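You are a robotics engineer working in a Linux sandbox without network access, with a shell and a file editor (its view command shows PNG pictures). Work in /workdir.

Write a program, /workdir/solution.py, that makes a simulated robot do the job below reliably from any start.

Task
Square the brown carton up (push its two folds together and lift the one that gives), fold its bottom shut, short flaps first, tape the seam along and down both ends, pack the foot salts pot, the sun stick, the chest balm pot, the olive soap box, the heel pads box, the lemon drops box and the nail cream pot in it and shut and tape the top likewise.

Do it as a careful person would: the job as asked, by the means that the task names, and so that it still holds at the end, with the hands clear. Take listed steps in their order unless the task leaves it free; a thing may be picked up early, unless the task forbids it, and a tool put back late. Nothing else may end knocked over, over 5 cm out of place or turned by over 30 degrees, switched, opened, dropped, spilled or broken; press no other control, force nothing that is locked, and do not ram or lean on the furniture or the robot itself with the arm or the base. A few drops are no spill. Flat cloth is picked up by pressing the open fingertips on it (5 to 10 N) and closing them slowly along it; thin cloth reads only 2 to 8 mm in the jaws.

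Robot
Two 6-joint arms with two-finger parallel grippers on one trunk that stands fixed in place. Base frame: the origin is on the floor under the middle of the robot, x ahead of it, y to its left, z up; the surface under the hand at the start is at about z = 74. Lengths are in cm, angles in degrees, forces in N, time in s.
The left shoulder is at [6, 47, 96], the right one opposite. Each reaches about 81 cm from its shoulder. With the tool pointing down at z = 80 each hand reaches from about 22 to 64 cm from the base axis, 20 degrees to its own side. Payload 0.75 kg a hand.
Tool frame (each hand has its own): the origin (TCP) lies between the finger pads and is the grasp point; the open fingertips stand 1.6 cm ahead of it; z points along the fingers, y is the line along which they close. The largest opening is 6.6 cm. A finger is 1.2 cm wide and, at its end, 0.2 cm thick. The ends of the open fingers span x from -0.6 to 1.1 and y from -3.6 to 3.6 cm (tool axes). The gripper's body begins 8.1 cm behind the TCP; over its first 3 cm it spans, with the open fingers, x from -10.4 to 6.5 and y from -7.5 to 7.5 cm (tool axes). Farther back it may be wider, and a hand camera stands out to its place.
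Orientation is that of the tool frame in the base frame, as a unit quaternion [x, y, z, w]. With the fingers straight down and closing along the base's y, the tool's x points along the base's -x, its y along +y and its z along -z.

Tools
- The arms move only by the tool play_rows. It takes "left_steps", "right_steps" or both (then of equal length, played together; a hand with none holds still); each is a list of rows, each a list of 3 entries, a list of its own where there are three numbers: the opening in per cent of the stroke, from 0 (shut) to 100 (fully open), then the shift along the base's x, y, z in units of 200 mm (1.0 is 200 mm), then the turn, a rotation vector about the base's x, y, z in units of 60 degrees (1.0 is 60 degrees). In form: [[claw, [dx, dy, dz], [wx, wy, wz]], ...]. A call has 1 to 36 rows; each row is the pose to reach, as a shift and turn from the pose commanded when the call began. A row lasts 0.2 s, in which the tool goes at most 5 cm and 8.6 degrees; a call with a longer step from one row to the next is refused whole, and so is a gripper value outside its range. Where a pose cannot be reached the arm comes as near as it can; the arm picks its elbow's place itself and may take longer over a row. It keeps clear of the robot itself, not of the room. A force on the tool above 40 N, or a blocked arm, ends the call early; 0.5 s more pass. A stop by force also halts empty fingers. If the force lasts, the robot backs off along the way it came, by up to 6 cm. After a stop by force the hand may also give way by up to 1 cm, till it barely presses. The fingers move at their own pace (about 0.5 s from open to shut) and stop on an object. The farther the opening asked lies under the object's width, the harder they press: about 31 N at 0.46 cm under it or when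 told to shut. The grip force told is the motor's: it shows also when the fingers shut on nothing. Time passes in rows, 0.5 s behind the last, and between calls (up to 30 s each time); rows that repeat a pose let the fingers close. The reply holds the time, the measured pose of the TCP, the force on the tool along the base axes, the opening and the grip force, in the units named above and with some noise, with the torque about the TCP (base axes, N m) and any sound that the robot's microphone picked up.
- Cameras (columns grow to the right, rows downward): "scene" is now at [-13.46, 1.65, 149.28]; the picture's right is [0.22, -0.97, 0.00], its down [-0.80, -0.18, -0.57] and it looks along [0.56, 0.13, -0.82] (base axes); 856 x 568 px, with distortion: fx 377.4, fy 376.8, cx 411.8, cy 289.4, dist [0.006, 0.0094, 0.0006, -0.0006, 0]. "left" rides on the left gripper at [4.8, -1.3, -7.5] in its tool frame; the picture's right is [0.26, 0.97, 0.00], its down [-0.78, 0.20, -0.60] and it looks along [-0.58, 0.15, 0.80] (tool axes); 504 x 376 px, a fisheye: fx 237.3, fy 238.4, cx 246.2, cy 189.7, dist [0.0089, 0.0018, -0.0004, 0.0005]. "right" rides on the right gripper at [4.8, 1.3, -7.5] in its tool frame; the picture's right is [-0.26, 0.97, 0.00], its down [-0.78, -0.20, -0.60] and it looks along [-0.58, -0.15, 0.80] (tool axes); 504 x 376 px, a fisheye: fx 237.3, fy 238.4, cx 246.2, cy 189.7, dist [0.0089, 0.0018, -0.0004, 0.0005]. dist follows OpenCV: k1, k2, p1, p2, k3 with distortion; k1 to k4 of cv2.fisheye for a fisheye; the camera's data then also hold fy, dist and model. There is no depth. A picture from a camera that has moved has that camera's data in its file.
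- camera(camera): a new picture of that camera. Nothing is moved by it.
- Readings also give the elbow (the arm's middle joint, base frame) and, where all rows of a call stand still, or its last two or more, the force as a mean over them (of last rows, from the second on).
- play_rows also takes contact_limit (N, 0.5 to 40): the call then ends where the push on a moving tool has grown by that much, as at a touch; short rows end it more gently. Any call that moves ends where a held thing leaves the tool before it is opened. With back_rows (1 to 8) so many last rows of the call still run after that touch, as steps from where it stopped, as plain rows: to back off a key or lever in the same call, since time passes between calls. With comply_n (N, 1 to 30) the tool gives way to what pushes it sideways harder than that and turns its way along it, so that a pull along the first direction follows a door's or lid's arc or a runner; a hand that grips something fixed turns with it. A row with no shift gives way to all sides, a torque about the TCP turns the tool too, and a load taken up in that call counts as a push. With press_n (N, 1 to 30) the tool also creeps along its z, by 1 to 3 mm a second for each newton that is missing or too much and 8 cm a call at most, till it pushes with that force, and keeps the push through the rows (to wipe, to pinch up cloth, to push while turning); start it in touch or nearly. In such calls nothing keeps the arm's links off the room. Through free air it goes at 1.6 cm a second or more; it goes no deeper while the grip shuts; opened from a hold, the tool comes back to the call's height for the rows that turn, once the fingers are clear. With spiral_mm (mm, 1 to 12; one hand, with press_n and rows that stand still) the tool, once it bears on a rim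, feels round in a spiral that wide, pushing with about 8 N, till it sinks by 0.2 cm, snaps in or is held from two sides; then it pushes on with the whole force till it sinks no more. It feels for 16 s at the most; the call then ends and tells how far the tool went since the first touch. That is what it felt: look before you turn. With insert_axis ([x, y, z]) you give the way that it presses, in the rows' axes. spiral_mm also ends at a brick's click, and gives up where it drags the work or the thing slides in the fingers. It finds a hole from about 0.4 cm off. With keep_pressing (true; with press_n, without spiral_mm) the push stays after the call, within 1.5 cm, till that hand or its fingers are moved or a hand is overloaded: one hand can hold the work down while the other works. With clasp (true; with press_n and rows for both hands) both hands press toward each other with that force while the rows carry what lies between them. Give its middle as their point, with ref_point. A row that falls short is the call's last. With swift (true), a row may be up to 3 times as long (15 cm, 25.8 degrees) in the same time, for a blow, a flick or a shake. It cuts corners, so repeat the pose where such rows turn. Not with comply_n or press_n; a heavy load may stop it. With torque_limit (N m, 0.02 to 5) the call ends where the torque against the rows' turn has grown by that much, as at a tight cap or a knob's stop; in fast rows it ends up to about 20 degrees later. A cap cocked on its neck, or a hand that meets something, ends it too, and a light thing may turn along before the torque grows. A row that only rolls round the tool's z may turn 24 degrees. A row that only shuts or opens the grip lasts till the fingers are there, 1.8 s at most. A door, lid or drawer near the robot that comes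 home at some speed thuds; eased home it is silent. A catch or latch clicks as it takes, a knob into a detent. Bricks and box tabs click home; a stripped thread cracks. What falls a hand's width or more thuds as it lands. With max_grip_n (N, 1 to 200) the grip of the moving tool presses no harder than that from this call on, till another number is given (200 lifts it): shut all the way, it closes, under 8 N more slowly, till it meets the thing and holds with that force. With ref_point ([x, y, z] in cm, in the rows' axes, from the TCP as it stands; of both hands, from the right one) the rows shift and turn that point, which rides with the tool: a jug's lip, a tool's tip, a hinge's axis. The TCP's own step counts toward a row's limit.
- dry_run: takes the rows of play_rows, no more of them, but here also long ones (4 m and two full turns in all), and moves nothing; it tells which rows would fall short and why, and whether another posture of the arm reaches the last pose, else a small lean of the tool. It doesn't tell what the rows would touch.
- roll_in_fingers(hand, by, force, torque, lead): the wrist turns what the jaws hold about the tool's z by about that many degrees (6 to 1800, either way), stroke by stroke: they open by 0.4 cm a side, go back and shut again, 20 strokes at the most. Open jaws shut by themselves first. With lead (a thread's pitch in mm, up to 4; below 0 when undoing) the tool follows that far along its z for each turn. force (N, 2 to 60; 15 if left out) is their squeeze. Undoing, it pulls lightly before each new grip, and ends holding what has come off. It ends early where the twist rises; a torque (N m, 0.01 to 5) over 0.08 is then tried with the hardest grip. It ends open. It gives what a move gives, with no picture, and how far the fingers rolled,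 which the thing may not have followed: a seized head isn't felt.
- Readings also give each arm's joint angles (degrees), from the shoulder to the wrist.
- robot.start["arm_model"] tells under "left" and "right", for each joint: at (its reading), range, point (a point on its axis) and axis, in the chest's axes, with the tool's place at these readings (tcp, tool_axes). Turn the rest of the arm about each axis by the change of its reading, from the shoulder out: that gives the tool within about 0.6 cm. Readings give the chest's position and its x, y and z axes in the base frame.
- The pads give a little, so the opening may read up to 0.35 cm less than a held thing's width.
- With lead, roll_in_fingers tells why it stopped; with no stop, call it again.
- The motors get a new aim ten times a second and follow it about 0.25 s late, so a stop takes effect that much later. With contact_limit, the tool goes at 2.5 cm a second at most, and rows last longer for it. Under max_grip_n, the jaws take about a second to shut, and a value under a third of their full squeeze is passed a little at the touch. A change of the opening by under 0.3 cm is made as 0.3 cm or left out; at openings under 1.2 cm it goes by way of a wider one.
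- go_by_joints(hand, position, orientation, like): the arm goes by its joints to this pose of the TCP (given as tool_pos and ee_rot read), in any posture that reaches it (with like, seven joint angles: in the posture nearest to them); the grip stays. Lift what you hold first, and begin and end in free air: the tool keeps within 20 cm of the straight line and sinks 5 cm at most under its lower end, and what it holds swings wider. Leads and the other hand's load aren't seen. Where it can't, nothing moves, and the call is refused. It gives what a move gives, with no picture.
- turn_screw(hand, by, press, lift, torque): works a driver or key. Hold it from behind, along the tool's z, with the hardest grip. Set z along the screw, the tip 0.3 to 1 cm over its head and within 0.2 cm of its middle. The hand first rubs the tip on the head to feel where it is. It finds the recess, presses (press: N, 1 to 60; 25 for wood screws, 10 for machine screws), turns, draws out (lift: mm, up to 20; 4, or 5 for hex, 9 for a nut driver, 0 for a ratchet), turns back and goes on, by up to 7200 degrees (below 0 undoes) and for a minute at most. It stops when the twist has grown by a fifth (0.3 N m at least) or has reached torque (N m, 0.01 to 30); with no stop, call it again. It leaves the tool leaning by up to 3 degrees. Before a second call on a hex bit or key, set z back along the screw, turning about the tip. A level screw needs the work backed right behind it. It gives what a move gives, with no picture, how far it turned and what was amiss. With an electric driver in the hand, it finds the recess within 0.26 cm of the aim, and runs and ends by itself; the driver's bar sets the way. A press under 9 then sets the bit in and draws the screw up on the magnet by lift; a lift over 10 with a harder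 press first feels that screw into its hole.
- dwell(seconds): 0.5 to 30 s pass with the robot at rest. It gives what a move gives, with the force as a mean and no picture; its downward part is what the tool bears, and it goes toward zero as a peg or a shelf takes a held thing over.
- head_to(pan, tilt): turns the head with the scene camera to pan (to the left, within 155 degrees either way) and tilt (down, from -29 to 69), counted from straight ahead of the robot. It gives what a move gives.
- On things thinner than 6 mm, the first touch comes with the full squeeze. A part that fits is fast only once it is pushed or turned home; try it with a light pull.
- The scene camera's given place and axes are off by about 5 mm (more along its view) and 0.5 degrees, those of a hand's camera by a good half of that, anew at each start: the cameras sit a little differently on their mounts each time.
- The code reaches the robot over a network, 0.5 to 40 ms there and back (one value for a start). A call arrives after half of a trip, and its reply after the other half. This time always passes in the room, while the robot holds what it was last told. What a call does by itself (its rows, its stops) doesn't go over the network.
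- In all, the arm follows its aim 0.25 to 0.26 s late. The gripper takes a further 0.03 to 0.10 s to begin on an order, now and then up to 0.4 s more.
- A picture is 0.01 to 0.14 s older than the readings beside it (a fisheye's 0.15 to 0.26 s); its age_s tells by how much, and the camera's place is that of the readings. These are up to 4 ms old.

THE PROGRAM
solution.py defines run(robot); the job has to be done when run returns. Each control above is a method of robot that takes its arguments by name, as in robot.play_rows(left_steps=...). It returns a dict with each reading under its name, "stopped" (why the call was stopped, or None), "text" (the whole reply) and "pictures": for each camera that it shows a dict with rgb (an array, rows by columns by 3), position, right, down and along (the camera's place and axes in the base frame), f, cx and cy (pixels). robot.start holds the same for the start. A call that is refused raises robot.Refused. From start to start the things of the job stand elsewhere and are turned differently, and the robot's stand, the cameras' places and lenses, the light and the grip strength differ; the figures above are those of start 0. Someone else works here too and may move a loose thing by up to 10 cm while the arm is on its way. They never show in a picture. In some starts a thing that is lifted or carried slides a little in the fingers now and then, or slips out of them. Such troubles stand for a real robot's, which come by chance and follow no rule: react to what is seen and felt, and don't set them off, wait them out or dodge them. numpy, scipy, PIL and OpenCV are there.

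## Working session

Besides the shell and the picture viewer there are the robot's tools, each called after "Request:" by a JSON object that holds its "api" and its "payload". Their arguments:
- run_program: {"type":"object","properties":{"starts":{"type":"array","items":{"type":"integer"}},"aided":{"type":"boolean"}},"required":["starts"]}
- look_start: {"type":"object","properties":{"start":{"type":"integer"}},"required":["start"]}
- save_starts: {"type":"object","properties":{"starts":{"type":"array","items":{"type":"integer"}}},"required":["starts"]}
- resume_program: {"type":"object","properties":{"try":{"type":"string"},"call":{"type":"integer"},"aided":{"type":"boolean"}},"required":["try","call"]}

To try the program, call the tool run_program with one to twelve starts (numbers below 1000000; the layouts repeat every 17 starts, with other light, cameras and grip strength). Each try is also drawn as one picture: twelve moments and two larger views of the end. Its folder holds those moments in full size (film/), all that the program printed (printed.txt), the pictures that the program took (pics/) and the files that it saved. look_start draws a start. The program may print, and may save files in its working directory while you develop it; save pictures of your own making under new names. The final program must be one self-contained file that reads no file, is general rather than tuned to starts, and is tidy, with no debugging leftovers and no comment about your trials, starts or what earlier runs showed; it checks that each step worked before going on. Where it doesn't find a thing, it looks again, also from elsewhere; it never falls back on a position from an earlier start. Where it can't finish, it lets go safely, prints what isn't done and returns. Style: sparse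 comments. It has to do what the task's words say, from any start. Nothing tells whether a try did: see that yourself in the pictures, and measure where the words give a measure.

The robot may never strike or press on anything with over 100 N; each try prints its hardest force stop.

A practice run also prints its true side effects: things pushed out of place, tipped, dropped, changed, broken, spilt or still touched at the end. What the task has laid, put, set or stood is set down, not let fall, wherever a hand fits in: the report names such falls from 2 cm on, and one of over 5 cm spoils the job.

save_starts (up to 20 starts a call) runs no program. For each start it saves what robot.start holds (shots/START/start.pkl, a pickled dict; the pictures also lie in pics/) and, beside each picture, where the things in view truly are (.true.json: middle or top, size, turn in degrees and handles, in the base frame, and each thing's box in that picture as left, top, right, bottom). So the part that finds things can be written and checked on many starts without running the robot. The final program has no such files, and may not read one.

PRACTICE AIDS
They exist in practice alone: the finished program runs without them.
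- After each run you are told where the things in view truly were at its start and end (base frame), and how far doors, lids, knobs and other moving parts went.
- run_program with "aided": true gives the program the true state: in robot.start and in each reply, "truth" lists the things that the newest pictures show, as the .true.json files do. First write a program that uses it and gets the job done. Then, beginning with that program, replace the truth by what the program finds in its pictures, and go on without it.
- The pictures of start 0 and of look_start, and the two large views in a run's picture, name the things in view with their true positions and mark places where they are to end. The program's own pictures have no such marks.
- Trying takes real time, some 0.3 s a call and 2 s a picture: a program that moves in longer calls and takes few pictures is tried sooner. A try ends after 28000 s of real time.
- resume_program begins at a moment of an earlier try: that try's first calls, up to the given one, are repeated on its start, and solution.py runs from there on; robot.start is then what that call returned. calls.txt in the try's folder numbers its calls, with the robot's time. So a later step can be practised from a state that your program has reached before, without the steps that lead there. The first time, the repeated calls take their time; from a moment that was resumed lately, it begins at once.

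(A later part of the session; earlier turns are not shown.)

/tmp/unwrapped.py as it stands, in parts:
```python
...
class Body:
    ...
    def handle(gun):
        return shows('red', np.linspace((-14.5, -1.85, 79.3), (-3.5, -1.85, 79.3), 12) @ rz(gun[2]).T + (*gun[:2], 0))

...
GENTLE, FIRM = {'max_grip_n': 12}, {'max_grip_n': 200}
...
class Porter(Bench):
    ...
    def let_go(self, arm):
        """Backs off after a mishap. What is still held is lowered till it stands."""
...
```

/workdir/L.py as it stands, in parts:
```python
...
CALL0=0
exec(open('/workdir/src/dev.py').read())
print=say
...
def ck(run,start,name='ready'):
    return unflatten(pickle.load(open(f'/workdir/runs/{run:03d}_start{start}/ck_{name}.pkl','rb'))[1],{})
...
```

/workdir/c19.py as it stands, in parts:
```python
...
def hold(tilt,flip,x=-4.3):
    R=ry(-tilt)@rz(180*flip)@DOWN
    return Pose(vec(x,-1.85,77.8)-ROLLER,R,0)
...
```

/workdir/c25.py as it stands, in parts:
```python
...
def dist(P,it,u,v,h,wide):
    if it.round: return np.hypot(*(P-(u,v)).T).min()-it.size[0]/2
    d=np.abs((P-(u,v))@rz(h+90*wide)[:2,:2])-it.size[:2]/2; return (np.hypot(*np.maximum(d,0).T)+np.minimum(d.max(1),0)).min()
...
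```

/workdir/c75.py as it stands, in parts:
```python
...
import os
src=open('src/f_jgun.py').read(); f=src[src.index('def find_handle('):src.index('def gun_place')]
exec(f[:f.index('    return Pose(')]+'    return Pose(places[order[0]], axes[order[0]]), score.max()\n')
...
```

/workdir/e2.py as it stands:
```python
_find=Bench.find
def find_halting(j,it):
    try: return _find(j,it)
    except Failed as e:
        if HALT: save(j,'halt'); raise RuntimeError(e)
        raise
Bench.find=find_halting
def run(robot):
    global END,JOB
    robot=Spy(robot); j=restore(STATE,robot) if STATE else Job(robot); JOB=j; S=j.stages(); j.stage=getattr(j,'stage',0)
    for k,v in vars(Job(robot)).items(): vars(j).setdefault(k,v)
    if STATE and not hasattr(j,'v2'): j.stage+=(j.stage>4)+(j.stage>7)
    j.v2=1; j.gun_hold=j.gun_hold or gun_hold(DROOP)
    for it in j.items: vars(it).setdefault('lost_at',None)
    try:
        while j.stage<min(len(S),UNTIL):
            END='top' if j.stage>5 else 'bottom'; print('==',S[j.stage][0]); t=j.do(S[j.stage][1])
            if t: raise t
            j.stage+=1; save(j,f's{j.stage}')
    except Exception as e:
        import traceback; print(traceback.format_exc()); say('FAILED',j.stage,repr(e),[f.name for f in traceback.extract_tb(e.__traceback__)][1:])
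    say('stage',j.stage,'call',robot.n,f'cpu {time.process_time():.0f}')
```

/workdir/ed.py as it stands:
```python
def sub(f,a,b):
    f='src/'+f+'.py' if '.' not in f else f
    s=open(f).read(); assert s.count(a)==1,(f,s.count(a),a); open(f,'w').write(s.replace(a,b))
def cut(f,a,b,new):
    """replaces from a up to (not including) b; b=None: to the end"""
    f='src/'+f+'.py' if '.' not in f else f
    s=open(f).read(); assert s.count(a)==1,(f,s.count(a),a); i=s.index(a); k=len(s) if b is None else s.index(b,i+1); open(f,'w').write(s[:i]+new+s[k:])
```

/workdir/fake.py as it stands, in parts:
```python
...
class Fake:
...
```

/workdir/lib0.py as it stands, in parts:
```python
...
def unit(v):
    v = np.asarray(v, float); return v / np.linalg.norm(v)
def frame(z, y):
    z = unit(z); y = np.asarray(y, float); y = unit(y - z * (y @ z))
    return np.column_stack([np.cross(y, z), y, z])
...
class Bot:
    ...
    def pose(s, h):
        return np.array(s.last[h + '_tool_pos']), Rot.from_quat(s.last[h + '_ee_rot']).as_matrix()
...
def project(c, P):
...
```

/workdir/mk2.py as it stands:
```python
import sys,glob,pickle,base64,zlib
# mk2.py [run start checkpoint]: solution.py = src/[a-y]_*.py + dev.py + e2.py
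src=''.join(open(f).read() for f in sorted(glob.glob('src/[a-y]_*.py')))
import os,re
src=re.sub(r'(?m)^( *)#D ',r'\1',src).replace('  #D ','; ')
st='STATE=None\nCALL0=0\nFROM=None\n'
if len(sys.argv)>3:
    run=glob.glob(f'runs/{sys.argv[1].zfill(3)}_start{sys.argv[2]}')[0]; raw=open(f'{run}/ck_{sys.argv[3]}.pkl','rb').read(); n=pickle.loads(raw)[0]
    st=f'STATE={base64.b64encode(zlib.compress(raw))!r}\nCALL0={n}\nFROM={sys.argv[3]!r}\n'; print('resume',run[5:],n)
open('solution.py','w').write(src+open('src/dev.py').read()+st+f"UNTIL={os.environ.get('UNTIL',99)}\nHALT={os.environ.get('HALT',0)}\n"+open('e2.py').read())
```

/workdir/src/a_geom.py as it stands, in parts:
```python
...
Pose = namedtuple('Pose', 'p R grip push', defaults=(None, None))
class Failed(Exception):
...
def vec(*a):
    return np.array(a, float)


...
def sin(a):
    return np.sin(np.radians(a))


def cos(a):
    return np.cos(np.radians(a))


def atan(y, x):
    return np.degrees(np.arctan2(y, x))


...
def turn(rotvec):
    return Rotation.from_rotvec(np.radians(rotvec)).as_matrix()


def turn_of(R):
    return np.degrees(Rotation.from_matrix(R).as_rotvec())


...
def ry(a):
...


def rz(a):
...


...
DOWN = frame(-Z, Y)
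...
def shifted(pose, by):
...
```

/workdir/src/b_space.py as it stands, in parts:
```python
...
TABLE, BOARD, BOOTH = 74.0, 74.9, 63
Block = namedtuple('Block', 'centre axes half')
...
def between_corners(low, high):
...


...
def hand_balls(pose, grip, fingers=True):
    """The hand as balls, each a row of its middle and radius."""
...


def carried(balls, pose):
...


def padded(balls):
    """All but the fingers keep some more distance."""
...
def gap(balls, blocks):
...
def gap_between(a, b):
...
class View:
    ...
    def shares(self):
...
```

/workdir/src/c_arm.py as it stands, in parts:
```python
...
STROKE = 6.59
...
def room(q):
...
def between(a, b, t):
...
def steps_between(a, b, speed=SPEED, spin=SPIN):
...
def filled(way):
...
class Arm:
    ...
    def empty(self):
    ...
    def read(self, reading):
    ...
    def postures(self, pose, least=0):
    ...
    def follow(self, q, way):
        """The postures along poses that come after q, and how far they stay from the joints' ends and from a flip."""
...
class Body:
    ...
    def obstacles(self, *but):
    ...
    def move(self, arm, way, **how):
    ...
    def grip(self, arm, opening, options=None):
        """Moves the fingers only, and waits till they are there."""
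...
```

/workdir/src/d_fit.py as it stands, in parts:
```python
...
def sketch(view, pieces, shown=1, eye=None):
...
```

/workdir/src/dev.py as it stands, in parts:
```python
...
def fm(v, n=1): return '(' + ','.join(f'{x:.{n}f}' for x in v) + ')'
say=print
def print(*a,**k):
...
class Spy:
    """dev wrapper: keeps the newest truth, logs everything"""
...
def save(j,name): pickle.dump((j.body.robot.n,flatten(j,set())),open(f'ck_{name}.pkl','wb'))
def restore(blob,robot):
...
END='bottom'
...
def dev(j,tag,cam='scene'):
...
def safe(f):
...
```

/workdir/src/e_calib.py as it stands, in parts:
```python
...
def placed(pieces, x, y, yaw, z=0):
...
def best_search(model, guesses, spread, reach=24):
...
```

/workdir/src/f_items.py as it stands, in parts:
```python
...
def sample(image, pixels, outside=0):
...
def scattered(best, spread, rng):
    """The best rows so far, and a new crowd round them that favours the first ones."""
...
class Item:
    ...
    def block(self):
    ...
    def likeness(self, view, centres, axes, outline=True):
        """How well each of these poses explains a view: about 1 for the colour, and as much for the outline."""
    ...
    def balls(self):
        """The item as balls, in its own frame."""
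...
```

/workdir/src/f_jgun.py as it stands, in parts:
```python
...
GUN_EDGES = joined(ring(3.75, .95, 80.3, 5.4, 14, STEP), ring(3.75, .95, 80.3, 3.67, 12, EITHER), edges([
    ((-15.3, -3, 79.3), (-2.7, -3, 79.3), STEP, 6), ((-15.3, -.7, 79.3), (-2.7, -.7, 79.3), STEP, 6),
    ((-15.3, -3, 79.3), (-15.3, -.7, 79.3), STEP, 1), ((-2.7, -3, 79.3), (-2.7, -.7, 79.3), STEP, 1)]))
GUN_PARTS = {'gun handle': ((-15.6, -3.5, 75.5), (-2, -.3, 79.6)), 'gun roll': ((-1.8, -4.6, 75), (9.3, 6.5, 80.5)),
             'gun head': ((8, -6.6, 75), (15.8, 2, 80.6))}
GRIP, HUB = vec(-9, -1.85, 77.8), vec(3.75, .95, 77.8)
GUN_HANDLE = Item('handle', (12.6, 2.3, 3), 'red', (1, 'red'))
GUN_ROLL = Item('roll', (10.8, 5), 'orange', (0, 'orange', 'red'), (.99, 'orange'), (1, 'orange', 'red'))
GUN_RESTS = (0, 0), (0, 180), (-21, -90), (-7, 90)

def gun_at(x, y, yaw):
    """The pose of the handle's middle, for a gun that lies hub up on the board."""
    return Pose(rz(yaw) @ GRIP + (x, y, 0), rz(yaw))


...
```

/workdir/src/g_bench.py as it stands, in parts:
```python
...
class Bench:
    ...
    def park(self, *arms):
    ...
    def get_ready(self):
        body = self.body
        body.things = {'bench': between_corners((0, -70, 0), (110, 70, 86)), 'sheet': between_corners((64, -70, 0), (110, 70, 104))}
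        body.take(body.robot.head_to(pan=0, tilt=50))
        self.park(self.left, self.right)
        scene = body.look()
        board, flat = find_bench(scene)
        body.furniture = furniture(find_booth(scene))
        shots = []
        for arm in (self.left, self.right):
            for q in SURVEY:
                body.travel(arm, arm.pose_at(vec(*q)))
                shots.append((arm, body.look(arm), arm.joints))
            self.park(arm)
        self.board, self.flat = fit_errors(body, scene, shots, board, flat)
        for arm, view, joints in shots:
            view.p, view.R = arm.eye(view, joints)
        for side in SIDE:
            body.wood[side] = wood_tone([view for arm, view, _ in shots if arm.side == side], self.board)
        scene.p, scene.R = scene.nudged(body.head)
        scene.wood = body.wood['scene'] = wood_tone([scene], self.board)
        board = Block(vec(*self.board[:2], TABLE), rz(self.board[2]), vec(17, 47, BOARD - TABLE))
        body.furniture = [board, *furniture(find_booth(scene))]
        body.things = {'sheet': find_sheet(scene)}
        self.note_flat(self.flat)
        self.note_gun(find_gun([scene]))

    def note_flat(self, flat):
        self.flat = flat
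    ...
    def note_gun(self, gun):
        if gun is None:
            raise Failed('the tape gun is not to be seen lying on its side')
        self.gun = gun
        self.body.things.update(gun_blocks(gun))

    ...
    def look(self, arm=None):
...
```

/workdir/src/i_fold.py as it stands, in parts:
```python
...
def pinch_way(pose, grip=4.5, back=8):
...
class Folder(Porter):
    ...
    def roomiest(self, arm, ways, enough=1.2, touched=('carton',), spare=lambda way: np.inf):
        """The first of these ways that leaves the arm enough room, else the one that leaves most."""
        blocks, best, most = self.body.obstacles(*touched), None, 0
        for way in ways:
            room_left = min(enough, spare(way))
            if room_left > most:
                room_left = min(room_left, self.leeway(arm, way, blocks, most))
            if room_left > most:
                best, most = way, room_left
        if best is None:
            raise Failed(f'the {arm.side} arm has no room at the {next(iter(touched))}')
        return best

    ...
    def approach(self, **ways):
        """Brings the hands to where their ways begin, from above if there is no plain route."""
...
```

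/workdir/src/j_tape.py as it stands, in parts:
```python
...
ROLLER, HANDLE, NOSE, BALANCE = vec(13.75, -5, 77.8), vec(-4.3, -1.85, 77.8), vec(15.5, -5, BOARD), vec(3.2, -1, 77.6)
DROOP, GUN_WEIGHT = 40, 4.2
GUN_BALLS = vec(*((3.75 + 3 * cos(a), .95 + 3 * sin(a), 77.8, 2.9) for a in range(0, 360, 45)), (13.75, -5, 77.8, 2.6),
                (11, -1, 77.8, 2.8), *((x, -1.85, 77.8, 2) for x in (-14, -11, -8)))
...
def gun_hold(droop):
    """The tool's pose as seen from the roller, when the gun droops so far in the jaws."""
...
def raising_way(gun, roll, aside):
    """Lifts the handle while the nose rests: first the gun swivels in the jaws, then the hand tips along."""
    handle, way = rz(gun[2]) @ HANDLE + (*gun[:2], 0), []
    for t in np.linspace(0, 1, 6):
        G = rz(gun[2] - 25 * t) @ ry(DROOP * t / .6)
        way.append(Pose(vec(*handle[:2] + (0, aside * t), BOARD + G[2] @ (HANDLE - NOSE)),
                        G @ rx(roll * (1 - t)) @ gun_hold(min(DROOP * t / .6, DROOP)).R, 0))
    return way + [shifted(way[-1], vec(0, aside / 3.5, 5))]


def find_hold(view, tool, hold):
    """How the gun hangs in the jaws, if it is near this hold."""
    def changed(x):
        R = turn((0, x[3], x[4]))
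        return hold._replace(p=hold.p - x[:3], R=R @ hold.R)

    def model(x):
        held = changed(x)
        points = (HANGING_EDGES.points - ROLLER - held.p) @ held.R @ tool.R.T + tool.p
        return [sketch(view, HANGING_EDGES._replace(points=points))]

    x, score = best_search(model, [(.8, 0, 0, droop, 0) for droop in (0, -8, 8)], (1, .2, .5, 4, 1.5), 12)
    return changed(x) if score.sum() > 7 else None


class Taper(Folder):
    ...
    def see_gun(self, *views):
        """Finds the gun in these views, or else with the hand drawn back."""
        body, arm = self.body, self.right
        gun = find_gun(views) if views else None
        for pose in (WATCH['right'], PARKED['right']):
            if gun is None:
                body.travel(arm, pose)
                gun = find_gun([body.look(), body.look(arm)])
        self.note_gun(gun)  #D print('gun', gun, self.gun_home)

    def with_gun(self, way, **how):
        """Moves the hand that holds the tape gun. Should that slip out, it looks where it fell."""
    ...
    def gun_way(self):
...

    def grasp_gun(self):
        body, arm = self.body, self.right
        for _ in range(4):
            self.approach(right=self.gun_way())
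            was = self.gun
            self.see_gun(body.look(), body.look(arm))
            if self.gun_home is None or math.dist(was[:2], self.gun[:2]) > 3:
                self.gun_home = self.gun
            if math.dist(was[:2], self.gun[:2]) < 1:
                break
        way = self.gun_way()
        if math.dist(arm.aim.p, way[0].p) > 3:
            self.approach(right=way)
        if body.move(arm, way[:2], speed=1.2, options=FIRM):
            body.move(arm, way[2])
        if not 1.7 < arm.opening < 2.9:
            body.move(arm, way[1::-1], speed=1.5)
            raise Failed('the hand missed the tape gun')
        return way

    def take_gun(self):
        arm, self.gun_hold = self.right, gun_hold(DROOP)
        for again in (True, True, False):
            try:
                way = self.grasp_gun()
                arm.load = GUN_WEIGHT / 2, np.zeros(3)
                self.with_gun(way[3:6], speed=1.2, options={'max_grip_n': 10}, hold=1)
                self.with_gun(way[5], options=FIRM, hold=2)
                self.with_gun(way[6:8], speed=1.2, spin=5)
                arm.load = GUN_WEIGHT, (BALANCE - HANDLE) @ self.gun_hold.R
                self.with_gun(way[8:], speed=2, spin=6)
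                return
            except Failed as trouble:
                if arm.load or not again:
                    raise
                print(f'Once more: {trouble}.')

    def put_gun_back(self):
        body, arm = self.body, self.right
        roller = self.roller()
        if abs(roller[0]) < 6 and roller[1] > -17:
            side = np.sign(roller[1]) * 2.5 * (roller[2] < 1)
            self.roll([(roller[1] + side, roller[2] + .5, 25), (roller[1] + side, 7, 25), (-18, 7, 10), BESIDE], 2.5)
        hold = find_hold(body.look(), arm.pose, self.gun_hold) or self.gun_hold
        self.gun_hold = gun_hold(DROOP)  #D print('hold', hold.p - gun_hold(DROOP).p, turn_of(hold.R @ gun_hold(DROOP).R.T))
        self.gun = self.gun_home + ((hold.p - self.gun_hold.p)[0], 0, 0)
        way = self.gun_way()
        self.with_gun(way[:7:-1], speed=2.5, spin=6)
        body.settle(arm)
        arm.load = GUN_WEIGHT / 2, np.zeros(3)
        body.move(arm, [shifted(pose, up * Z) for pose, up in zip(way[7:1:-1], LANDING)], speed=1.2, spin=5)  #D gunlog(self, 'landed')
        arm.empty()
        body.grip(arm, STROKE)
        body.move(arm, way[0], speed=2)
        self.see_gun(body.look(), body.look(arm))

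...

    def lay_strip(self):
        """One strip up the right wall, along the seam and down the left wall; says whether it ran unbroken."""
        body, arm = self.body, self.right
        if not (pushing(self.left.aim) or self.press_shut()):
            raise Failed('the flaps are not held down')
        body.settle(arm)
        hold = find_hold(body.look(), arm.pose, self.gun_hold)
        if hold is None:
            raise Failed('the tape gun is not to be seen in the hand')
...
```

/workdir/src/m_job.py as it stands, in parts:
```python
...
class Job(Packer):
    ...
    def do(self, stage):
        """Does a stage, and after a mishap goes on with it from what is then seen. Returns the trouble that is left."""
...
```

View /workdir/start0/pics/000_scene.png

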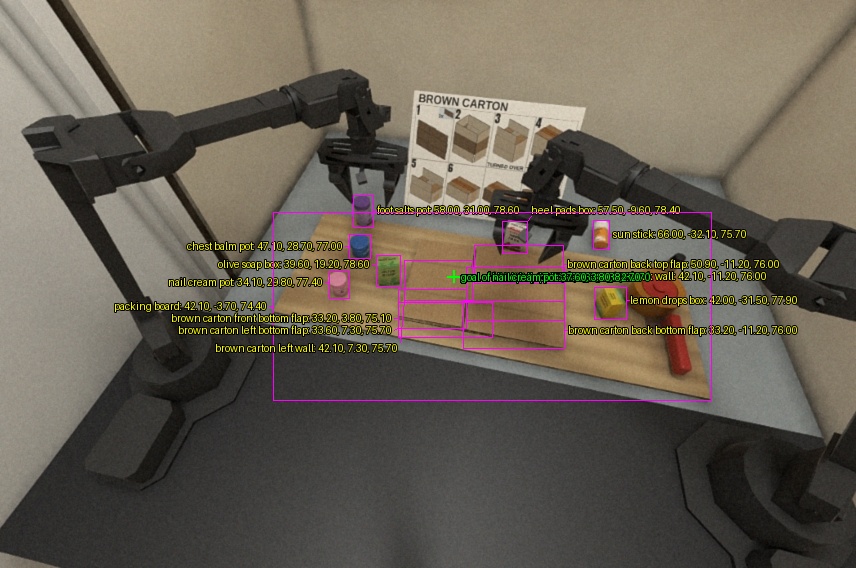

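```bash
cd /workdir && cat ed.py && cat > /tmp/e1.py <<'EOF'
from ed import *
f='src/f_jgun.py'
s=open(f).read()
s=s[:s.index("def gun_at(")]+'''def on_gun(gun, point):
    """Where a point of the gun is. The gun's pose is that of the middle of its handle."""
    return gun.p + gun.R @ (point - GRIP)


def gun_blocks(gun):
    blocks = {name: between_corners(*corners) for name, corners in GUN_PARTS.items()}
    return {name: Block(on_gun(gun, block.centre), gun.R, block.half) for name, block in blocks.items()}


def gun_by_colour(views):
    """The gun's pose, however it lies, or None. The first view is the head's."""
    rng = np.random.default_rng(0)
    spots = np.array([(x, y, 78) for x in np.arange(18, 90, 1.5) for y in np.arange(-70, 40, 1.5)])
    red = sample(cv2.blur(views[0].shares['red'], (5, 5)), views[0].project(spots))
    crowd = np.array([(*spot, yaw, *rest) for spot in spots[np.argsort(-red)[:50]] for yaw in range(0, 360, 12)
                      for rest in GUN_RESTS])
    for i in range(14):
        guns = Pose(crowd[:, :3], Rotation.from_euler('ZYX', crowd[:, 3:], True).as_matrix())
        score = np.mean([GUN_HANDLE.likeness(view, guns.p, guns.R, i > 1) +
                         GUN_ROLL.likeness(view, on_gun(guns, HUB), guns.R, i > 1) / 2 for view in views], 0)
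        order = np.argsort(-score)[:16]
        crowd = scattered(crowd[order], vec(1, 1, .4, 6, 3, 6) * .82 ** i, rng)
    return Pose(guns.p[order[0]], guns.R[order[0]]) if score.max() > 1 else None


def find_gun(views):
    """Where the gun lies hub up, its outline tells its pose more exactly."""
    gun = gun_by_colour(views)
    if gun is None or gun.R[2, 2] < .9:
        return gun
    yaw = atan(gun.R[1, 0], gun.R[0, 0])
    guesses = [(*(on_gun(gun, HUB) - rz(yaw + by) @ HUB)[:2], yaw + by) for by in (0, -2, 2)]
    x, y, yaw = best_search(lambda at: [sketch(view, placed(GUN_EDGES, *at)) for view in views], guesses, (1.5, 1.5, 2))[0]
    return Pose(rz(yaw) @ GRIP + (x, y, 0), rz(yaw))
'''
s=s.replace("GRIP, HUB = vec(-9, -1.85, 77.8), vec(3.75, .95, 77.8)","GRIP, GUN_MIDDLE, HUB = vec(-9, -1.85, 77.8), vec(0, 0, 77.8), vec(3.75, .95, 77.8)")
open(f,'w').write(s)

f='src/g_bench.py'
sub(f,"""        self.note_gun(find_gun([scene]))
""","""        self.note_gun(find_gun([scene]))
        self.gun_home = self.gun
""")
sub(f,"the tape gun is not to be seen lying on its side","the tape gun is not to be seen")

f='src/j_tape.py'
sub(f,"""    handle, way = rz(gun[2]) @ HANDLE + (*gun[:2], 0), []
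""","""    handle, way = on_gun(gun, HANDLE), []
""")
sub(f,"G = rz(gun[2] - 25 * t) @ ry(DROOP * t / .6)","G = gun.R @ rz(-25 * t) @ ry(DROOP * t / .6)")
sub(f,"def find_hold(",'''def on_edge(gun):
    return abs(gun.R[2, 2]) < .7


def handle_pinches(gun):
    closings = [gun.R[:, 2], -gun.R[:, 2]] if on_edge(gun) else [gun.R[:, 1]]
    return [Pose(gun.p, rz(skew) @ frame(-Z, closing) @ ry(tilt), 0)
            for tilt, skew, closing in itertools.product((0, 20, -20, 40, -40, 55, -55), (0, 12, -12), closings)]


def toppling_ways(gun):
    """Ways to tip a gun over that stands on edge, hub up if there is room."""
    for roll, pinch in itertools.product((60, -60), handle_pinches(gun)):
        tipped = Pose(pinch.p + 3 * Z, turn(roll * unit(np.cross(gun.R[:, 2], Z))) @ pinch.R, 0)
        yield *pinch_way(pinch, STROKE), pinch, tipped, pinch_way(tipped, STROKE)[0]


def hoisting_ways(gun, home):
    """Ways to hoist a gun till it dangles nose down in the jaws, and to lay it down at home over its nose."""
    def arc(gun, reach, angle):
        return vec(*(gun.p + reach * (1 - cos(angle)) * gun.R[:, 0])[:2], BOARD + DANGLING * sin(angle))

    laying = [Pose(arc(home, DANGLING + 2.5, a), home.R @ ry(-.4 * a) @ DOWN, 0) for a in (90, 75, 60, 45, 30, 15, 7)]
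    for pinch, level, reach, about in itertools.product(handle_pinches(gun), (109, 121, 104), (DANGLING, 12, 0), (0, 180)):
        rising = [pinch._replace(p=arc(gun, reach, a)) for a in (30, 60, 90)]
        top, over = (pose._replace(p=vec(*pose.p[:2], level)) for pose in (rising[-1], laying[0]))
        half = between(top, over, .5)
        yield (*pinch_way(pinch, STROKE), pinch, *rising, top, half._replace(R=rz(about) @ half.R), over, *laying,
               pinch_way(laying[-1], STROKE)[0])


def dangling(tool):
    G = frame(-Z, tool.R[:, 1]) @ ry(-90)
    return carried(GUN_BALLS, Pose(tool.p - G @ GRIP, G))


def find_hold(''')
sub(f,"DROOP, GUN_WEIGHT = 40, 4.2","DROOP, DANGLING, GUN_WEIGHT = 40, 24.6, 4.2\nSWIVEL = {'max_grip_n': 10}")
sub(f,"options={'max_grip_n': 10}, hold=1","options=SWIVEL, hold=1")
sub(f,"#D print('gun', gun, self.gun_home)","#D gunseen(self)")
cut(f,"    def grasp_gun(self):","    def put_gun_back",'''    def retrieving_way(self):
        things, blocks = self.body.things, self.body.obstacles(*GUN_PARTS)[2:]

        def spare(way):
            loads = [dangling(pose) for pose in filled(way[5:10])]
            hands = np.vstack([hand_balls(pose, STROKE) for pose in way])
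            return min(gap(hand_balls(way[1], STROKE), [things['gun roll'], things['gun head']]),
                       gap_between(hands, self.left.balls(self.left.q)), *(gap(load, blocks) + .5 for load in loads))

        ways = toppling_ways(self.gun) if on_edge(self.gun) else hoisting_ways(self.gun, self.gun_home)
        return self.roomiest(self.right, ways, 1, GUN_PARTS, spare)

    def gun_astray(self):
        """How far the gun is out of its place, in parts of what is allowed."""
        gun, home = self.gun, self.gun_home
        return max(math.dist(on_gun(gun, GUN_MIDDLE), on_gun(home, GUN_MIDDLE)) / 5, np.linalg.norm(turn_of(gun.R @ home.R.T)) / 30)

    def gun_handy(self):
        with contextlib.suppress(Failed):
            return self.gun_astray() < 1.5 and self.gun.R[2, 2] == 1 and self.gun_way()

    def grasp_gun(self, plan):
        """Looks the gun over and shuts the hand on it; returns the way that the plan then gives."""
        body, arm = self.body, self.right
        for _ in range(4):
            self.approach(right=plan())
            was, at_home = self.gun, self.gun_astray() < .6
            self.see_gun(body.look(), body.look(arm))
            if at_home and math.dist(was.p, self.gun.p) > 3:
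                self.gun_home = self.gun
            if math.dist(was.p, self.gun.p) < 1:
                break
        way = plan()
        if steps_between(arm.aim, way[0], 3, 20) > 1:
            self.approach(right=way)
        if body.move(arm, way[:2], speed=1.2, options=FIRM):
            body.move(arm, way[2])
        if not 1.7 < arm.opening < 2.9 + on_edge(self.gun):
            body.move(arm, way[1::-1], speed=1.5)
            raise Failed('the hand missed the tape gun')
        arm.load = GUN_WEIGHT / 2, np.zeros(3)
        return way

    def leave_gun(self, back):
        body, arm = self.body, self.right
        arm.empty()
        body.grip(arm, STROKE, FIRM)
        body.move(arm, back, speed=2)
        self.see_gun(body.look(), body.look(arm))

    def retrieve_gun(self, content):
        """Brings a gun that has fallen back to its place, till it lies well enough."""
        for _ in range(3):
            if not content():
                way = self.grasp_gun(self.retrieving_way)  #D print('way', *[fm(p.p) for p in way[2:10]], fm(turn_of(way[2].R @ DOWN.T)))
                self.with_gun(way[3:-1], speed=1.2, spin=5, hold=1, options=FIRM if on_edge(self.gun) else SWIVEL)
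                self.leave_gun(way[-1])

    def stow_gun(self):
        self.see_gun()
        self.retrieve_gun(lambda: self.gun_astray() < .6)
        if self.gun_astray() > .9:
            raise Failed('the tape gun does not lie in its place')

    def take_gun(self):
        arm, self.gun_hold = self.right, gun_hold(DROOP)
        for again in (True, True, False):
            try:
                self.retrieve_gun(self.gun_handy)
                way = self.grasp_gun(self.gun_way)
                self.with_gun(way[3:6], speed=1.2, options=SWIVEL, hold=1)
                self.with_gun(way[5], options=FIRM, hold=2)
                self.with_gun(way[6:8], speed=1.2, spin=5)
                arm.load = GUN_WEIGHT, (BALANCE - HANDLE) @ self.gun_hold.R
                self.with_gun(way[8:], speed=2, spin=6)
                return
            except Failed as trouble:
                if arm.load or not again:
                    raise
                print(f'Once more: {trouble}.')

''')
sub(f,"self.gun = self.gun_home + ((hold.p - self.gun_hold.p)[0], 0, 0)","self.gun = shifted(self.gun_home, (hold.p - self.gun_hold.p) * X)")
cut(f,"""        arm.empty()
        body.grip(arm, STROKE)
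        body.move(arm, way[0], speed=2)""","    def lay_strip","""        self.leave_gun(way[0])

""")
EOF
cp /tmp/e1.py e1tmp.py && python e1tmp.py && rm e1tmp.py && sed -n '/def put_gun_back/,/def lay_strip/p' src/j_tape.py; grep -n "self.gun\b\|gun_home" src/*.py | grep -v j_tape; cat fake.py
```

```text
def sub(f,a,b):
    f='src/'+f+'.py' if '.' not in f else f
    s=open(f).read(); assert s.count(a)==1,(f,s.count(a),a); open(f,'w').write(s.replace(a,b))
def cut(f,a,b,new):
    """replaces from a up to (not including) b; b=None: to the end"""
    f='src/'+f+'.py' if '.' not in f else f
    s=open(f).read(); assert s.count(a)==1,(f,s.count(a),a); i=s.index(a); k=len(s) if b is None else s.index(b,i+1); open(f,'w').write(s[:i]+new+s[k:])
    def put_gun_back(self):
        body, arm = self.body, self.right
        roller = self.roller()
        if abs(roller[0]) < 6 and roller[1] > -17:
            side = np.sign(roller[1]) * 2.5 * (roller[2] < 1)
            self.roll([(roller[1] + side, roller[2] + .5, 25), (roller[1] + side, 7, 25), (-18, 7, 10), BESIDE], 2.5)
        hold = find_hold(body.look(), arm.pose, self.gun_hold) or self.gun_hold
        self.gun_hold = gun_hold(DROOP)  #D print('hold', hold.p - gun_hold(DROOP).p, turn_of(hold.R @ gun_hold(DROOP).R.T))
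        self.gun = shifted(self.gun_home, (hold.p - self.gun_hold.p) * X)
        way = self.gun_way()
        self.with_gun(way[:7:-1], speed=2.5, spin=6)
        body.settle(arm)
        arm.load = GUN_WEIGHT / 2, np.zeros(3)
        body.move(arm, [shifted(pose, up * Z) for pose, up in zip(way[7:1:-1], LANDING)], speed=1.2, spin=5)  #D gunlog(self, 'landed')
        self.leave_gun(way[0])

    def lay_strip(self):
src/g_bench.py:15:        self.board = self.flat = self.gun = self.gun_home = self.carton = None
src/g_bench.py:52:        self.gun_home = self.gun
src/g_bench.py:61:        self.gun = gun
from L import *
class Fake:
    Refused=RuntimeError
    def __init__(s,q=None):
        s.q=q or {'left':vec(37.1,11.8,83.7,0,85.5,36.9),'right':vec(53.9,25.9,67.8,0,87.3,53.7)}; s.g=dict(left=6.59,right=6.59); s.t=0; s.log=[]; s.calls=0; s.tag=''; s.watch=None; s.start=s.reply()
    def reply(s):
        s.calls+=1; r={'stopped':None}
        for h in SIDE: r[h+'_joint angles']=np.insert(s.q[h],2,0); r[h+'_opening']=max(.3,s.g[h])
        return r
    def note(s):
        s.log.append((s.tag,dict(s.q),dict(s.g)))
        if s.watch: s.watch(s)
    def play_rows(s,left_steps=None,right_steps=None,**o):
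        W={h:w for h,w in (('left',left_steps),('right',right_steps)) if w}; P={h:forward(h,s.q[h]) for h in W}
        for i in range(len(list(W.values())[0])):
            for h,w in W.items():
                g,d,r=w[i]; Q=[wrap(q) for q in inverse(h,P[h][0]+20*vec(*d),turn(60*vec(*r))@P[h][1])]
                q=min(Q,key=lambda q:np.abs(q-s.q[h]).max())
                if room(q)<-.5 and q[2]>14 or np.abs(q-s.q[h]).max()>40 or q[4]*s.q[h][4]<0: print('BAD',s.tag,h,fm(s.q[h],0),fm(q,0))
                s.q[h]=q; s.g[h]=g*STROKE/100
            s.t+=.2; s.note()
        s.t+=.5; return s.reply()
    def go_by_joints(s,hand,position,orientation,like):
        q=np.delete(like,2)
        for x in np.linspace(s.q[hand],q,6): s.q[hand]=x; s.note()
        s.t+=1.5; return s.reply()
    def head_to(s,**a): return s.reply()
    def dwell(s,seconds): s.t+=seconds; return s.reply()
```

```bash
cd /workdir && cat > e1tmp.py <<'EOF'
from ed import *
f='src/j_tape.py'
sub(f,"""        arm.load = GUN_WEIGHT / 2, np.zeros(3)
        return way
""","""        return way
""")
sub(f,"""            try:
                self.retrieve_gun(self.gun_handy)
                way = self.grasp_gun(self.gun_way)
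""","""            self.retrieve_gun(self.gun_handy)
            try:
                way = self.grasp_gun(self.gun_way)
                arm.load = GUN_WEIGHT / 2, np.zeros(3)
""")
sub(f,"""                self.with_gun(way[3:-1], speed=1.2""","""                self.right.span, self.right.holds = self.right.opening, vec((0, 0, 0, 3))
                self.with_gun(way[3:-1], speed=1.2""")
sub(f,"40, 24.6, 4.2","40, 25.2, 4.2")
sub('i_fold',"""                best, most = way, room_left
""","""                best, most = way, room_left
            if most == enough:
                break
""")
open('src/dev.py','a').write('''
def gunseen(j):
    t=j.body.robot.T.get('red tape gun'); g=j.gun
    print(j.body.robot.n,'gun',fm(g.p),fm(Rotation.from_matrix(g.R).as_euler('ZYX',True),0),f'astray {j.gun_astray():.2f}',*(['true',t['handles'][0],t['centre'],t['yaw'],t['tilt']] if t else []))
gunseen=safe(gunseen)
def upgrade(j):
    for k in ('gun','gun_home'):
        g=getattr(j,k)
        if g is not None and not isinstance(g,Pose): setattr(j,k,Pose(rz(g[2])@GRIP+(g[0],g[1],0),rz(g[2])))
    j.gun_home=j.gun_home or j.gun
    return j
''')
sub('e2.py',"    j.v2=1;","    upgrade(j); j.v2=1;")
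EOF
python e1tmp.py && rm e1tmp.py && cat > c76.py <<'EOF'
from L import *
from fake import Fake
import sys
j=upgrade(ck(126,10,'s5')); j.body.robot=Fake(); 
print(j.gun_home.p, turn_of(j.gun_home.R), j.board, j.carton.top, {k:fm(b.centre) for k,b in j.body.things.items()}, j.left.q)
print(dangling(Pose(vec(0,0,100),DOWN)).round(1))
rng=np.random.default_rng(1)
for rest in ((0,0),(0,180),(-21,-90),(-7,90)):
  ok=0;n=0;fails=[];tt=[]
  while n<14:
    R=Rotation.from_euler('ZYX',(rng.normal(-20,50),*rest),True).as_matrix(); c=vec(rng.uniform(30,62),rng.uniform(-48,-24),77.8)
    g=Pose(c-9*R[:,0]*(1,1,0),R); g=g._replace(p=vec(*g.p[:2],{0:77.8,180:77.4,-90:76.5+2,90:81.5}[rest[1]]))
    B=carried(GUN_BALLS,Pose(g.p-R@GRIP,R))
    if gap(B,j.body.obstacles(*GUN_PARTS)[2:])<0: continue
    j.note_gun(g); n+=1; t=time.time()
    try: w=j.retrieving_way(); ok+=1
    except Failed: fails.append(fm(g.p,0)+f'{atan(R[1,0],R[0,0]):.0f}')
    tt.append(time.time()-t)
  print(rest,ok,n,fm(tt),fails)
EOF
python c76.py
```

```text
[ 35.64 -39.15  77.8 ] [ 0.    0.   -1.88] [42.02  1.49  1.88] [ 35.74 -12.85  92.33] {'sheet': '(73.6,-9.2,87.4)', 'carton': '(35.7,-12.9,83.8)', 'gun handle': '(35.0,-39.2,77.5)', 'gun roll': '(47.7,-36.9,77.8)', 'gun head': '(55.7,-40.6,77.8)', 'foot salts pot': '(53.6,43.9,78.7)', 'heel pads box': '(50.7,-49.7,77.5)', 'sun stick': '(42.7,-50.0,77.9)', 'chest balm pot': '(45.6,43.6,77.0)', 'nail cream pot': '(31.7,43.2,77.4)', 'olive soap box': '(29.9,35.6,78.7)', 'lemon drops box': '(34.7,-50.3,77.0)'} [69.77  9.2  89.8  -6.03 52.32 14.37]
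[[  0.    2.8  84.2   2.9]
 [  0.    4.9  85.1   2.9]
 [  0.    5.8  87.2   2.9]
 [  0.    4.9  89.4   2.9]
 [  0.    2.8  90.2   2.9]
 [  0.    0.7  89.4   2.9]
 [  0.   -0.2  87.2   2.9]
 [  0.    0.7  85.1   2.9]
 [  0.   -3.2  77.2   2.6]
 [  0.    0.8  80.    2.8]
 [  0.    0.  105.    2. ]
 [  0.    0.  102.    2. ]
 [  0.    0.   99.    2. ]]
(0, 0) 12 14 (1.8,0.0,0.0,0.2,0.0,0.5,0.0,1.8,0.1,0.0,1.2,0.0,0.5,0.0) ['(51,-44,78)-3', '(36,-29,78)-35']
(0, 180) 9 14 (2.0,2.0,1.9,1.8,2.2,1.9,1.7,2.0,2.0,1.7,2.2,2.2,1.8,2.0) ['(40,-28,77)7', '(30,-29,77)-46', '(59,-16,77)-77', '(28,-25,77)-56', '(56,-25,77)-54']
(-21, -90) 4 14 (0.1,0.1,0.0,0.2,0.2,0.2,0.0,0.1,0.1,0.1,0.1,0.0,0.2,0.1) ['(32,-41,78)-16', '(34,-36,78)24', '(43,-45,78)8', '(37,-37,78)30', '(53,-44,78)6', '(25,-34,78)-20', '(31,-30,78)9', '(31,-44,78)19', '(44,-42,78)-8', '(60,-52,78)79']
(-7, 90) 10 14 (0.1,0.1,0.1,0.1,0.1,0.1,0.0,0.1,0.0,0.1,0.1,0.1,0.1,0.1) ['(59,-22,82)-70', '(50,-44,82)-13', '(61,-52,82)108', '(51,-32,82)-80']
```

```bash
cd /workdir && cat > c77.py <<'EOF'
from L import *
from fake import Fake
j=upgrade(ck(126,10,'s5')); j.body.robot=Fake(); arm=j.right
names=['board','table','plat','f1','f2','w1','w2']+[k for k in j.body.things if k not in GUN_PARTS]
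def why(way):
    blocks=j.body.obstacles(*GUN_PARTS); T=j.body.things
    best=(-99,'noposture')
    for q in arm.postures(way[1],3):
        (b,a),(af,bb)=arm.follow(q,way[:1]),arm.follow(q,way[2:])
        c=[(a/6,'joint0'),(bb/6,f'joint {len(af)} {fm(af[-1],0)}'),(gap(hand_balls(way[1], STROKE), [T['gun roll'], T['gun head']]),'roll')]
        for i,p in enumerate(b+af):
            B=padded(arm.balls(p,STROKE)); c+=[(gap(B,[k]),f'{n}@{i-len(b)}/{len(af)}') for n,k in zip(names,blocks)]
        c+=[(gap(dangling(p),[k])+.5,f'dang {n}@{i}') for i,p in enumerate(filled(way[5:10])) for n,k in list(zip(names,blocks))[2:]]
        best=max(best,min(c))
    return best
for p,e in (((51,-44,77.8),(-3,0,0)),((36,-29,77.8),(-35,0,0)),((40,-28,77.4),(7,0,180)),((30,-29,77.4),(-46,0,180)),((56,-25,77.4),(-54,0,180)),((32,-41,78.5),(-16,-21,-90)),((34,-36,78.5),(24,-21,-90)),((59,-22,81.5),(-70,-7,90)),((60,-38,78),(0,-21,-90)),((27,-36,77.8),(-30,0,0))):
    g=Pose(vec(*p),Rotation.from_euler('ZYX',e,True).as_matrix()); j.note_gun(g)
    W=list(toppling_ways(g) if on_edge(g) else hoisting_ways(g,j.gun_home))
    r=sorted([why(w) for w in W[::1 if on_edge(g) else 5]],reverse=True)
    print(p,e,[(round(a,1),b) for a,b in r[:4]])
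EOF
python c77.py
```

```text
(51, -44, 77.8) (-3, 0, 0) [(np.float64(-1.0), 'sun stick@-4/40'), (np.float64(-1.5), 'heel pads box@-4/33'), (np.float64(-1.5), 'heel pads box@-4/37'), (np.float64(-1.7), 'heel pads box@-4/35')]
(36, -29, 77.8) (-35, 0, 0) [(np.float64(-1.4), 'roll'), (np.float64(-2.2), 'roll'), (np.float64(-2.2), 'roll'), (np.float64(-2.7), 'carton@-4/42')]
(40, -28, 77.4) (7, 0, 180) [(np.float64(-1.9), 'carton@-4/54'), (np.float64(-3.0), 'carton@1/56'), (np.float64(-4.2), 'carton@2/57'), (np.float64(-4.3), 'carton@-4/56')]
(30, -29, 77.4) (-46, 0, 180) [(np.float64(-0.4), 'carton@2/48'), (np.float64(-0.8), 'carton@2/50'), (np.float64(-1.0), 'carton@-3/50'), (np.float64(-1.0), 'carton@2/53')]
(56, -25, 77.4) (-54, 0, 180) [(np.float64(-2.9), 'carton@-4/48'), (np.float64(-7.2), 'carton@-4/57'), (np.float64(-7.2), 'carton@-4/55'), (-16.5, 'joint 9 (29,45,33,162,-101,91)')]
(32, -41, 78.5) (-16, -21, -90) [(np.float64(-0.3), 'w2@12/13'), (np.float64(-0.3), 'w2@12/13'), (np.float64(-0.4), 'lemon drops box@9/13'), (np.float64(-1.6), 'roll')]
(34, -36, 78.5) (24, -21, -90) [(np.float64(-0.3), 'sun stick@10/13'), (np.float64(-0.5), 'lemon drops box@9/13'), (np.float64(-0.5), 'lemon drops box@9/13'), (np.float64(-0.7), 'sun stick@10/13')]
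(59, -22, 81.5) (-70, -7, 90) [(np.float64(-2.7), 'roll'), (np.float64(-2.7), 'roll'), (np.float64(-2.7), 'roll'), (np.float64(-2.9), 'roll')]
(60, -38, 78) (0, -21, -90) [(np.float64(1.4), 'board@3/13'), (np.float64(1.4), 'board@3/13'), (np.float64(1.4), 'board@3/13'), (np.float64(0.4), 'heel pads box@11/13')]
(27, -36, 77.8) (-30, 0, 0) [(np.float64(1.3), 'board@-4/44'), (np.float64(1.3), 'board@-4/41'), (np.float64(1.2), 'dang heel pads box@5'), (np.float64(1.2), 'board@-4/42')]
```

```bash
cd /workdir && cat > e1tmp.py <<'EOF'
from ed import *
f='src/j_tape.py'
sub(f,"itertools.product((60, -60), handle_pinches(gun))","itertools.product((60, 40, -60, -40), handle_pinches(gun))")
sub(f,"yield *pinch_way(pinch, STROKE), pinch, tipped,","yield *pinch_way(pinch, 5.6), pinch, tipped,")
sub(f,"yield (*pinch_way(pinch, STROKE), pinch, *rising","yield (*pinch_way(pinch, 5), pinch, *rising")
sub(f,"gap(hand_balls(way[1], STROKE), [things","gap(hand_balls(way[1], way[1].grip), [things")
sub('mk2.py',"open('e2.py')","open(os.environ.get('DRIVER','e2.py'))")
EOF
python e1tmp.py && rm e1tmp.py && python c76.py | tail -4 && cat > e3.py <<'EOF'
def run(robot):
    global END,JOB
    robot=Spy(robot); j=restore(STATE,robot); JOB=j
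    for k,v in vars(Job(robot)).items(): vars(j).setdefault(k,v)
    upgrade(j); b=j.body; arm=j.right; j.gun_hold=gun_hold(DROOP)
    for it in j.items: vars(it).setdefault('lost_at',None)
    j.park(j.left)
    for k in DROPS:
        try:
            j.see_gun()
            way=j.grasp_gun(j.gun_way); arm.load=GUN_WEIGHT/2,np.zeros(3)
            j.with_gun(way[3:6],speed=1.2,options=SWIVEL,hold=1); j.with_gun(way[5],options=FIRM,hold=2)
            n=int(k); j.with_gun(way[5:n+1]+([between(way[n],way[n+1],k-n)] if k>n else []),speed=1.5,spin=5)
            b.grip(arm,STROKE); j.let_go(arm); j.see_gun(); g=j.gun
            say('drop',k,robot.n,fm(g.p),fm(Rotation.from_matrix(g.R).as_euler('ZYX',True),0)); save(j,f'd{k}')
            t=j.do(j.stow_gun); say('  ->',t,robot.n,f'{j.gun_astray():.2f}')
            if t: break
            j.retrieve_gun(j.gun_handy)
        except Exception as e:
            import traceback; print(traceback.format_exc()); say('FAILED',k,repr(e),[f.name for f in traceback.extract_tb(e.__traceback__)][1:]); break
DROPS=[7,8,8.5,9]
EOF
DRIVER=e3.py python mk2.py 126 10 s5
```

```text
(0, 0) 12 14 (2.2,0.1,0.1,0.3,0.0,0.6,0.1,2.1,0.1,0.0,1.5,0.0,0.6,0.1) ['(51,-44,78)-3', '(36,-29,78)-35']
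(0, 180) 9 14 (2.3,1.3,2.2,2.0,2.5,2.2,2.0,2.3,2.3,2.0,2.6,2.6,2.2,2.2) ['(40,-28,77)7', '(30,-29,77)-46', '(59,-16,77)-77', '(28,-25,77)-56', '(56,-25,77)-54']
(-21, -90) 12 14 (0.1,0.1,0.1,0.1,0.2,0.3,0.1,0.1,0.1,0.2,0.2,0.0,0.2,0.2) ['(43,-45,78)8', '(31,-30,78)9']
(-7, 90) 13 14 (0.2,0.1,0.3,0.2,0.1,0.1,0.1,0.1,0.2,0.1,0.1,0.2,0.2,0.2) ['(51,-32,82)-80']
resume 126_start10 437
```

Request:
{"api": "resume_program", "payload": {"try": "126_start10", "call": 437, "aided": true}}

```text
start 10: the program ran to its end; ended at 843 s after 135 calls; force stops 1, the hardest at 47 N; side effects: none; picture: runs/131_start10/film.png
truly, at the start (base frame, cm): foot salts pot middle [70.1, 21.8, 77.7], turned 72.0 degrees; brown carton inside top [36.7, 8.5, 82.7], turned -89.0 degrees; sun stick middle [51.7, -22.4, 78.8], turned -165.0 degrees; chest balm pot middle [47.2, 36.0, 77.0], turned 31.0 degrees; olive soap box middle [34.9, 35.7, 78.6], turned -119.0 degrees; heel pads box middle [61.7, -5.1, 76.3], turned -89.0 degrees; lemon drops box middle [29.6, -26.9, 77.9], turned 7.0 degrees; nail cream pot middle [39.9, 23.8, 77.4], turned -113.0 degrees; brown carton back bottom flap middle [32.6, -6.6, 76.0], turned to 0.0 degrees (shut 90.0, open 0.0); brown carton back wall middle [41.5, -6.4, 76.0], turned to 178.0 degrees (shut 90.0, open 0.0); packing board middle [41.3, 1.1, 74.4], turned -89.0 degrees; brown carton front bottom flap middle [32.2, 8.4, 75.1], turned to 0.0 degrees (shut 90.0, open 0.0); brown carton back top flap middle [50.4, -6.2, 76.0], turned to 0.0 degrees (shut 90.0, open 0.0); brown carton left bottom flap middle [32.5, 11.9, 75.7], turned to 0.0 degrees (shut 90.0, open 0.0); brown carton left wall middle [41.0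, 12.1, 75.7], turned to 2.0 degrees (shut 90.0, open 0.0); brown carton front top flap middle [50.0, 8.8, 75.1], turned to 0.0 degrees (shut 90.0, open 0.0)
truly, at the end (base frame, cm): brown carton middle [28.3, -19.2, 87.5], turned -48.0 degrees; foot salts pot middle [53.7, 43.3, 78.6], turned 135.0 degrees; brown carton inside top [34.0, -14.1, 92.0], turned -48.0 degrees; sun stick middle [41.4, -50.4, 77.9], turned -165.0 degrees; chest balm pot middle [45.7, 43.3, 77.0], turned 121.0 degrees; olive soap box middle [29.6, 35.1, 78.6], turned -1.0 degrees; heel pads box middle [46.0, -51.3, 77.5], turned 91.0 degrees; lemon drops box middle [33.5, -50.4, 77.0], turned 180.0 degrees; nail cream pot middle [31.1, 43.1, 77.4], turned 8.0 degrees; brown carton front bottom flap middle [30.5, -17.2, 95.0], turned to 51.9 degrees (shut 90.0, open 0.0); brown carton right bottom flap middle [38.9, -19.6, 92.4], turned to 87.1 degrees (shut 90.0, open 0.0); brown carton right wall middle [41.5, -22.4, 87.5], turned to 89.9 degrees (shut 90.0, open 0.0); brown carton back bottom flap middle [37.5, -11.0, 95.0], turned to 51.9 degrees (shut 90.0, open 0.0); red tape gun middle [50.8, -47.8, 82.7], turned -70.0 degrees; brown carton left bottom flap middle [29.1, -8.6, 92.4], turned to 87.1 degrees (shut 90.0, open 0.0); brown carton right top flap middle [41.4, -22.4, 79.1], turned to -0.0 degrees (shut 90.0, open 0.0)
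truly, parts that move: brown carton back bottom flap turns from 90 (shut) to 0 (open) degrees: 0 at the start, -8.2 to 90.3 on the way, 51.9 at the end; brown carton back wall turns from 90 (shut) to 0 (open) degrees: 178 at the start, 45 to 178 on the way, 90.1 at the end; brown carton front bottom flap turns from 90 (shut) to 0 (open) degrees: 0 at the start, -2.5 to 90.3 on the way, 51.9 at the end; brown carton back top flap turns from 90 (shut) to 0 (open) degrees: 0 at the start, -0.8 to 3 on the way, -0.1 at the end; brown carton left bottom flap turns from 90 (shut) to 0 (open) degrees: 0 at the start, 0 to 111.6 on the way, 87.1 at the end; brown carton left wall turns from 90 (shut) to 0 (open) degrees: 2 at the start, 2 to 135 on the way, 89.9 at the end; brown carton front top flap turns from 90 (shut) to 0 (open) degrees: 0 at the start, -2.1 to 1.7 on the way, 1.1 at the end; brown carton left top flap turns from 90 (shut) to 0 (open) degrees: 0 at the start, 0 to 0 on the way, -0 at the end
drop 7 461 (27.3,-31.2,77.8) (-24,0,0)
STOP 472 stopped in row 7 (right hand): the held thing left the tool; the commanded pose is now the
Once more: the tape gun slipped.
STOP 509 stopped in row 7 (right hand): the held thing left the tool; the commanded pose is now the
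Once more: the tape gun is not to be seen.
Once more: the tape gun is not to be seen.
  -> the tape gun is not to be seen 572 1.88
```

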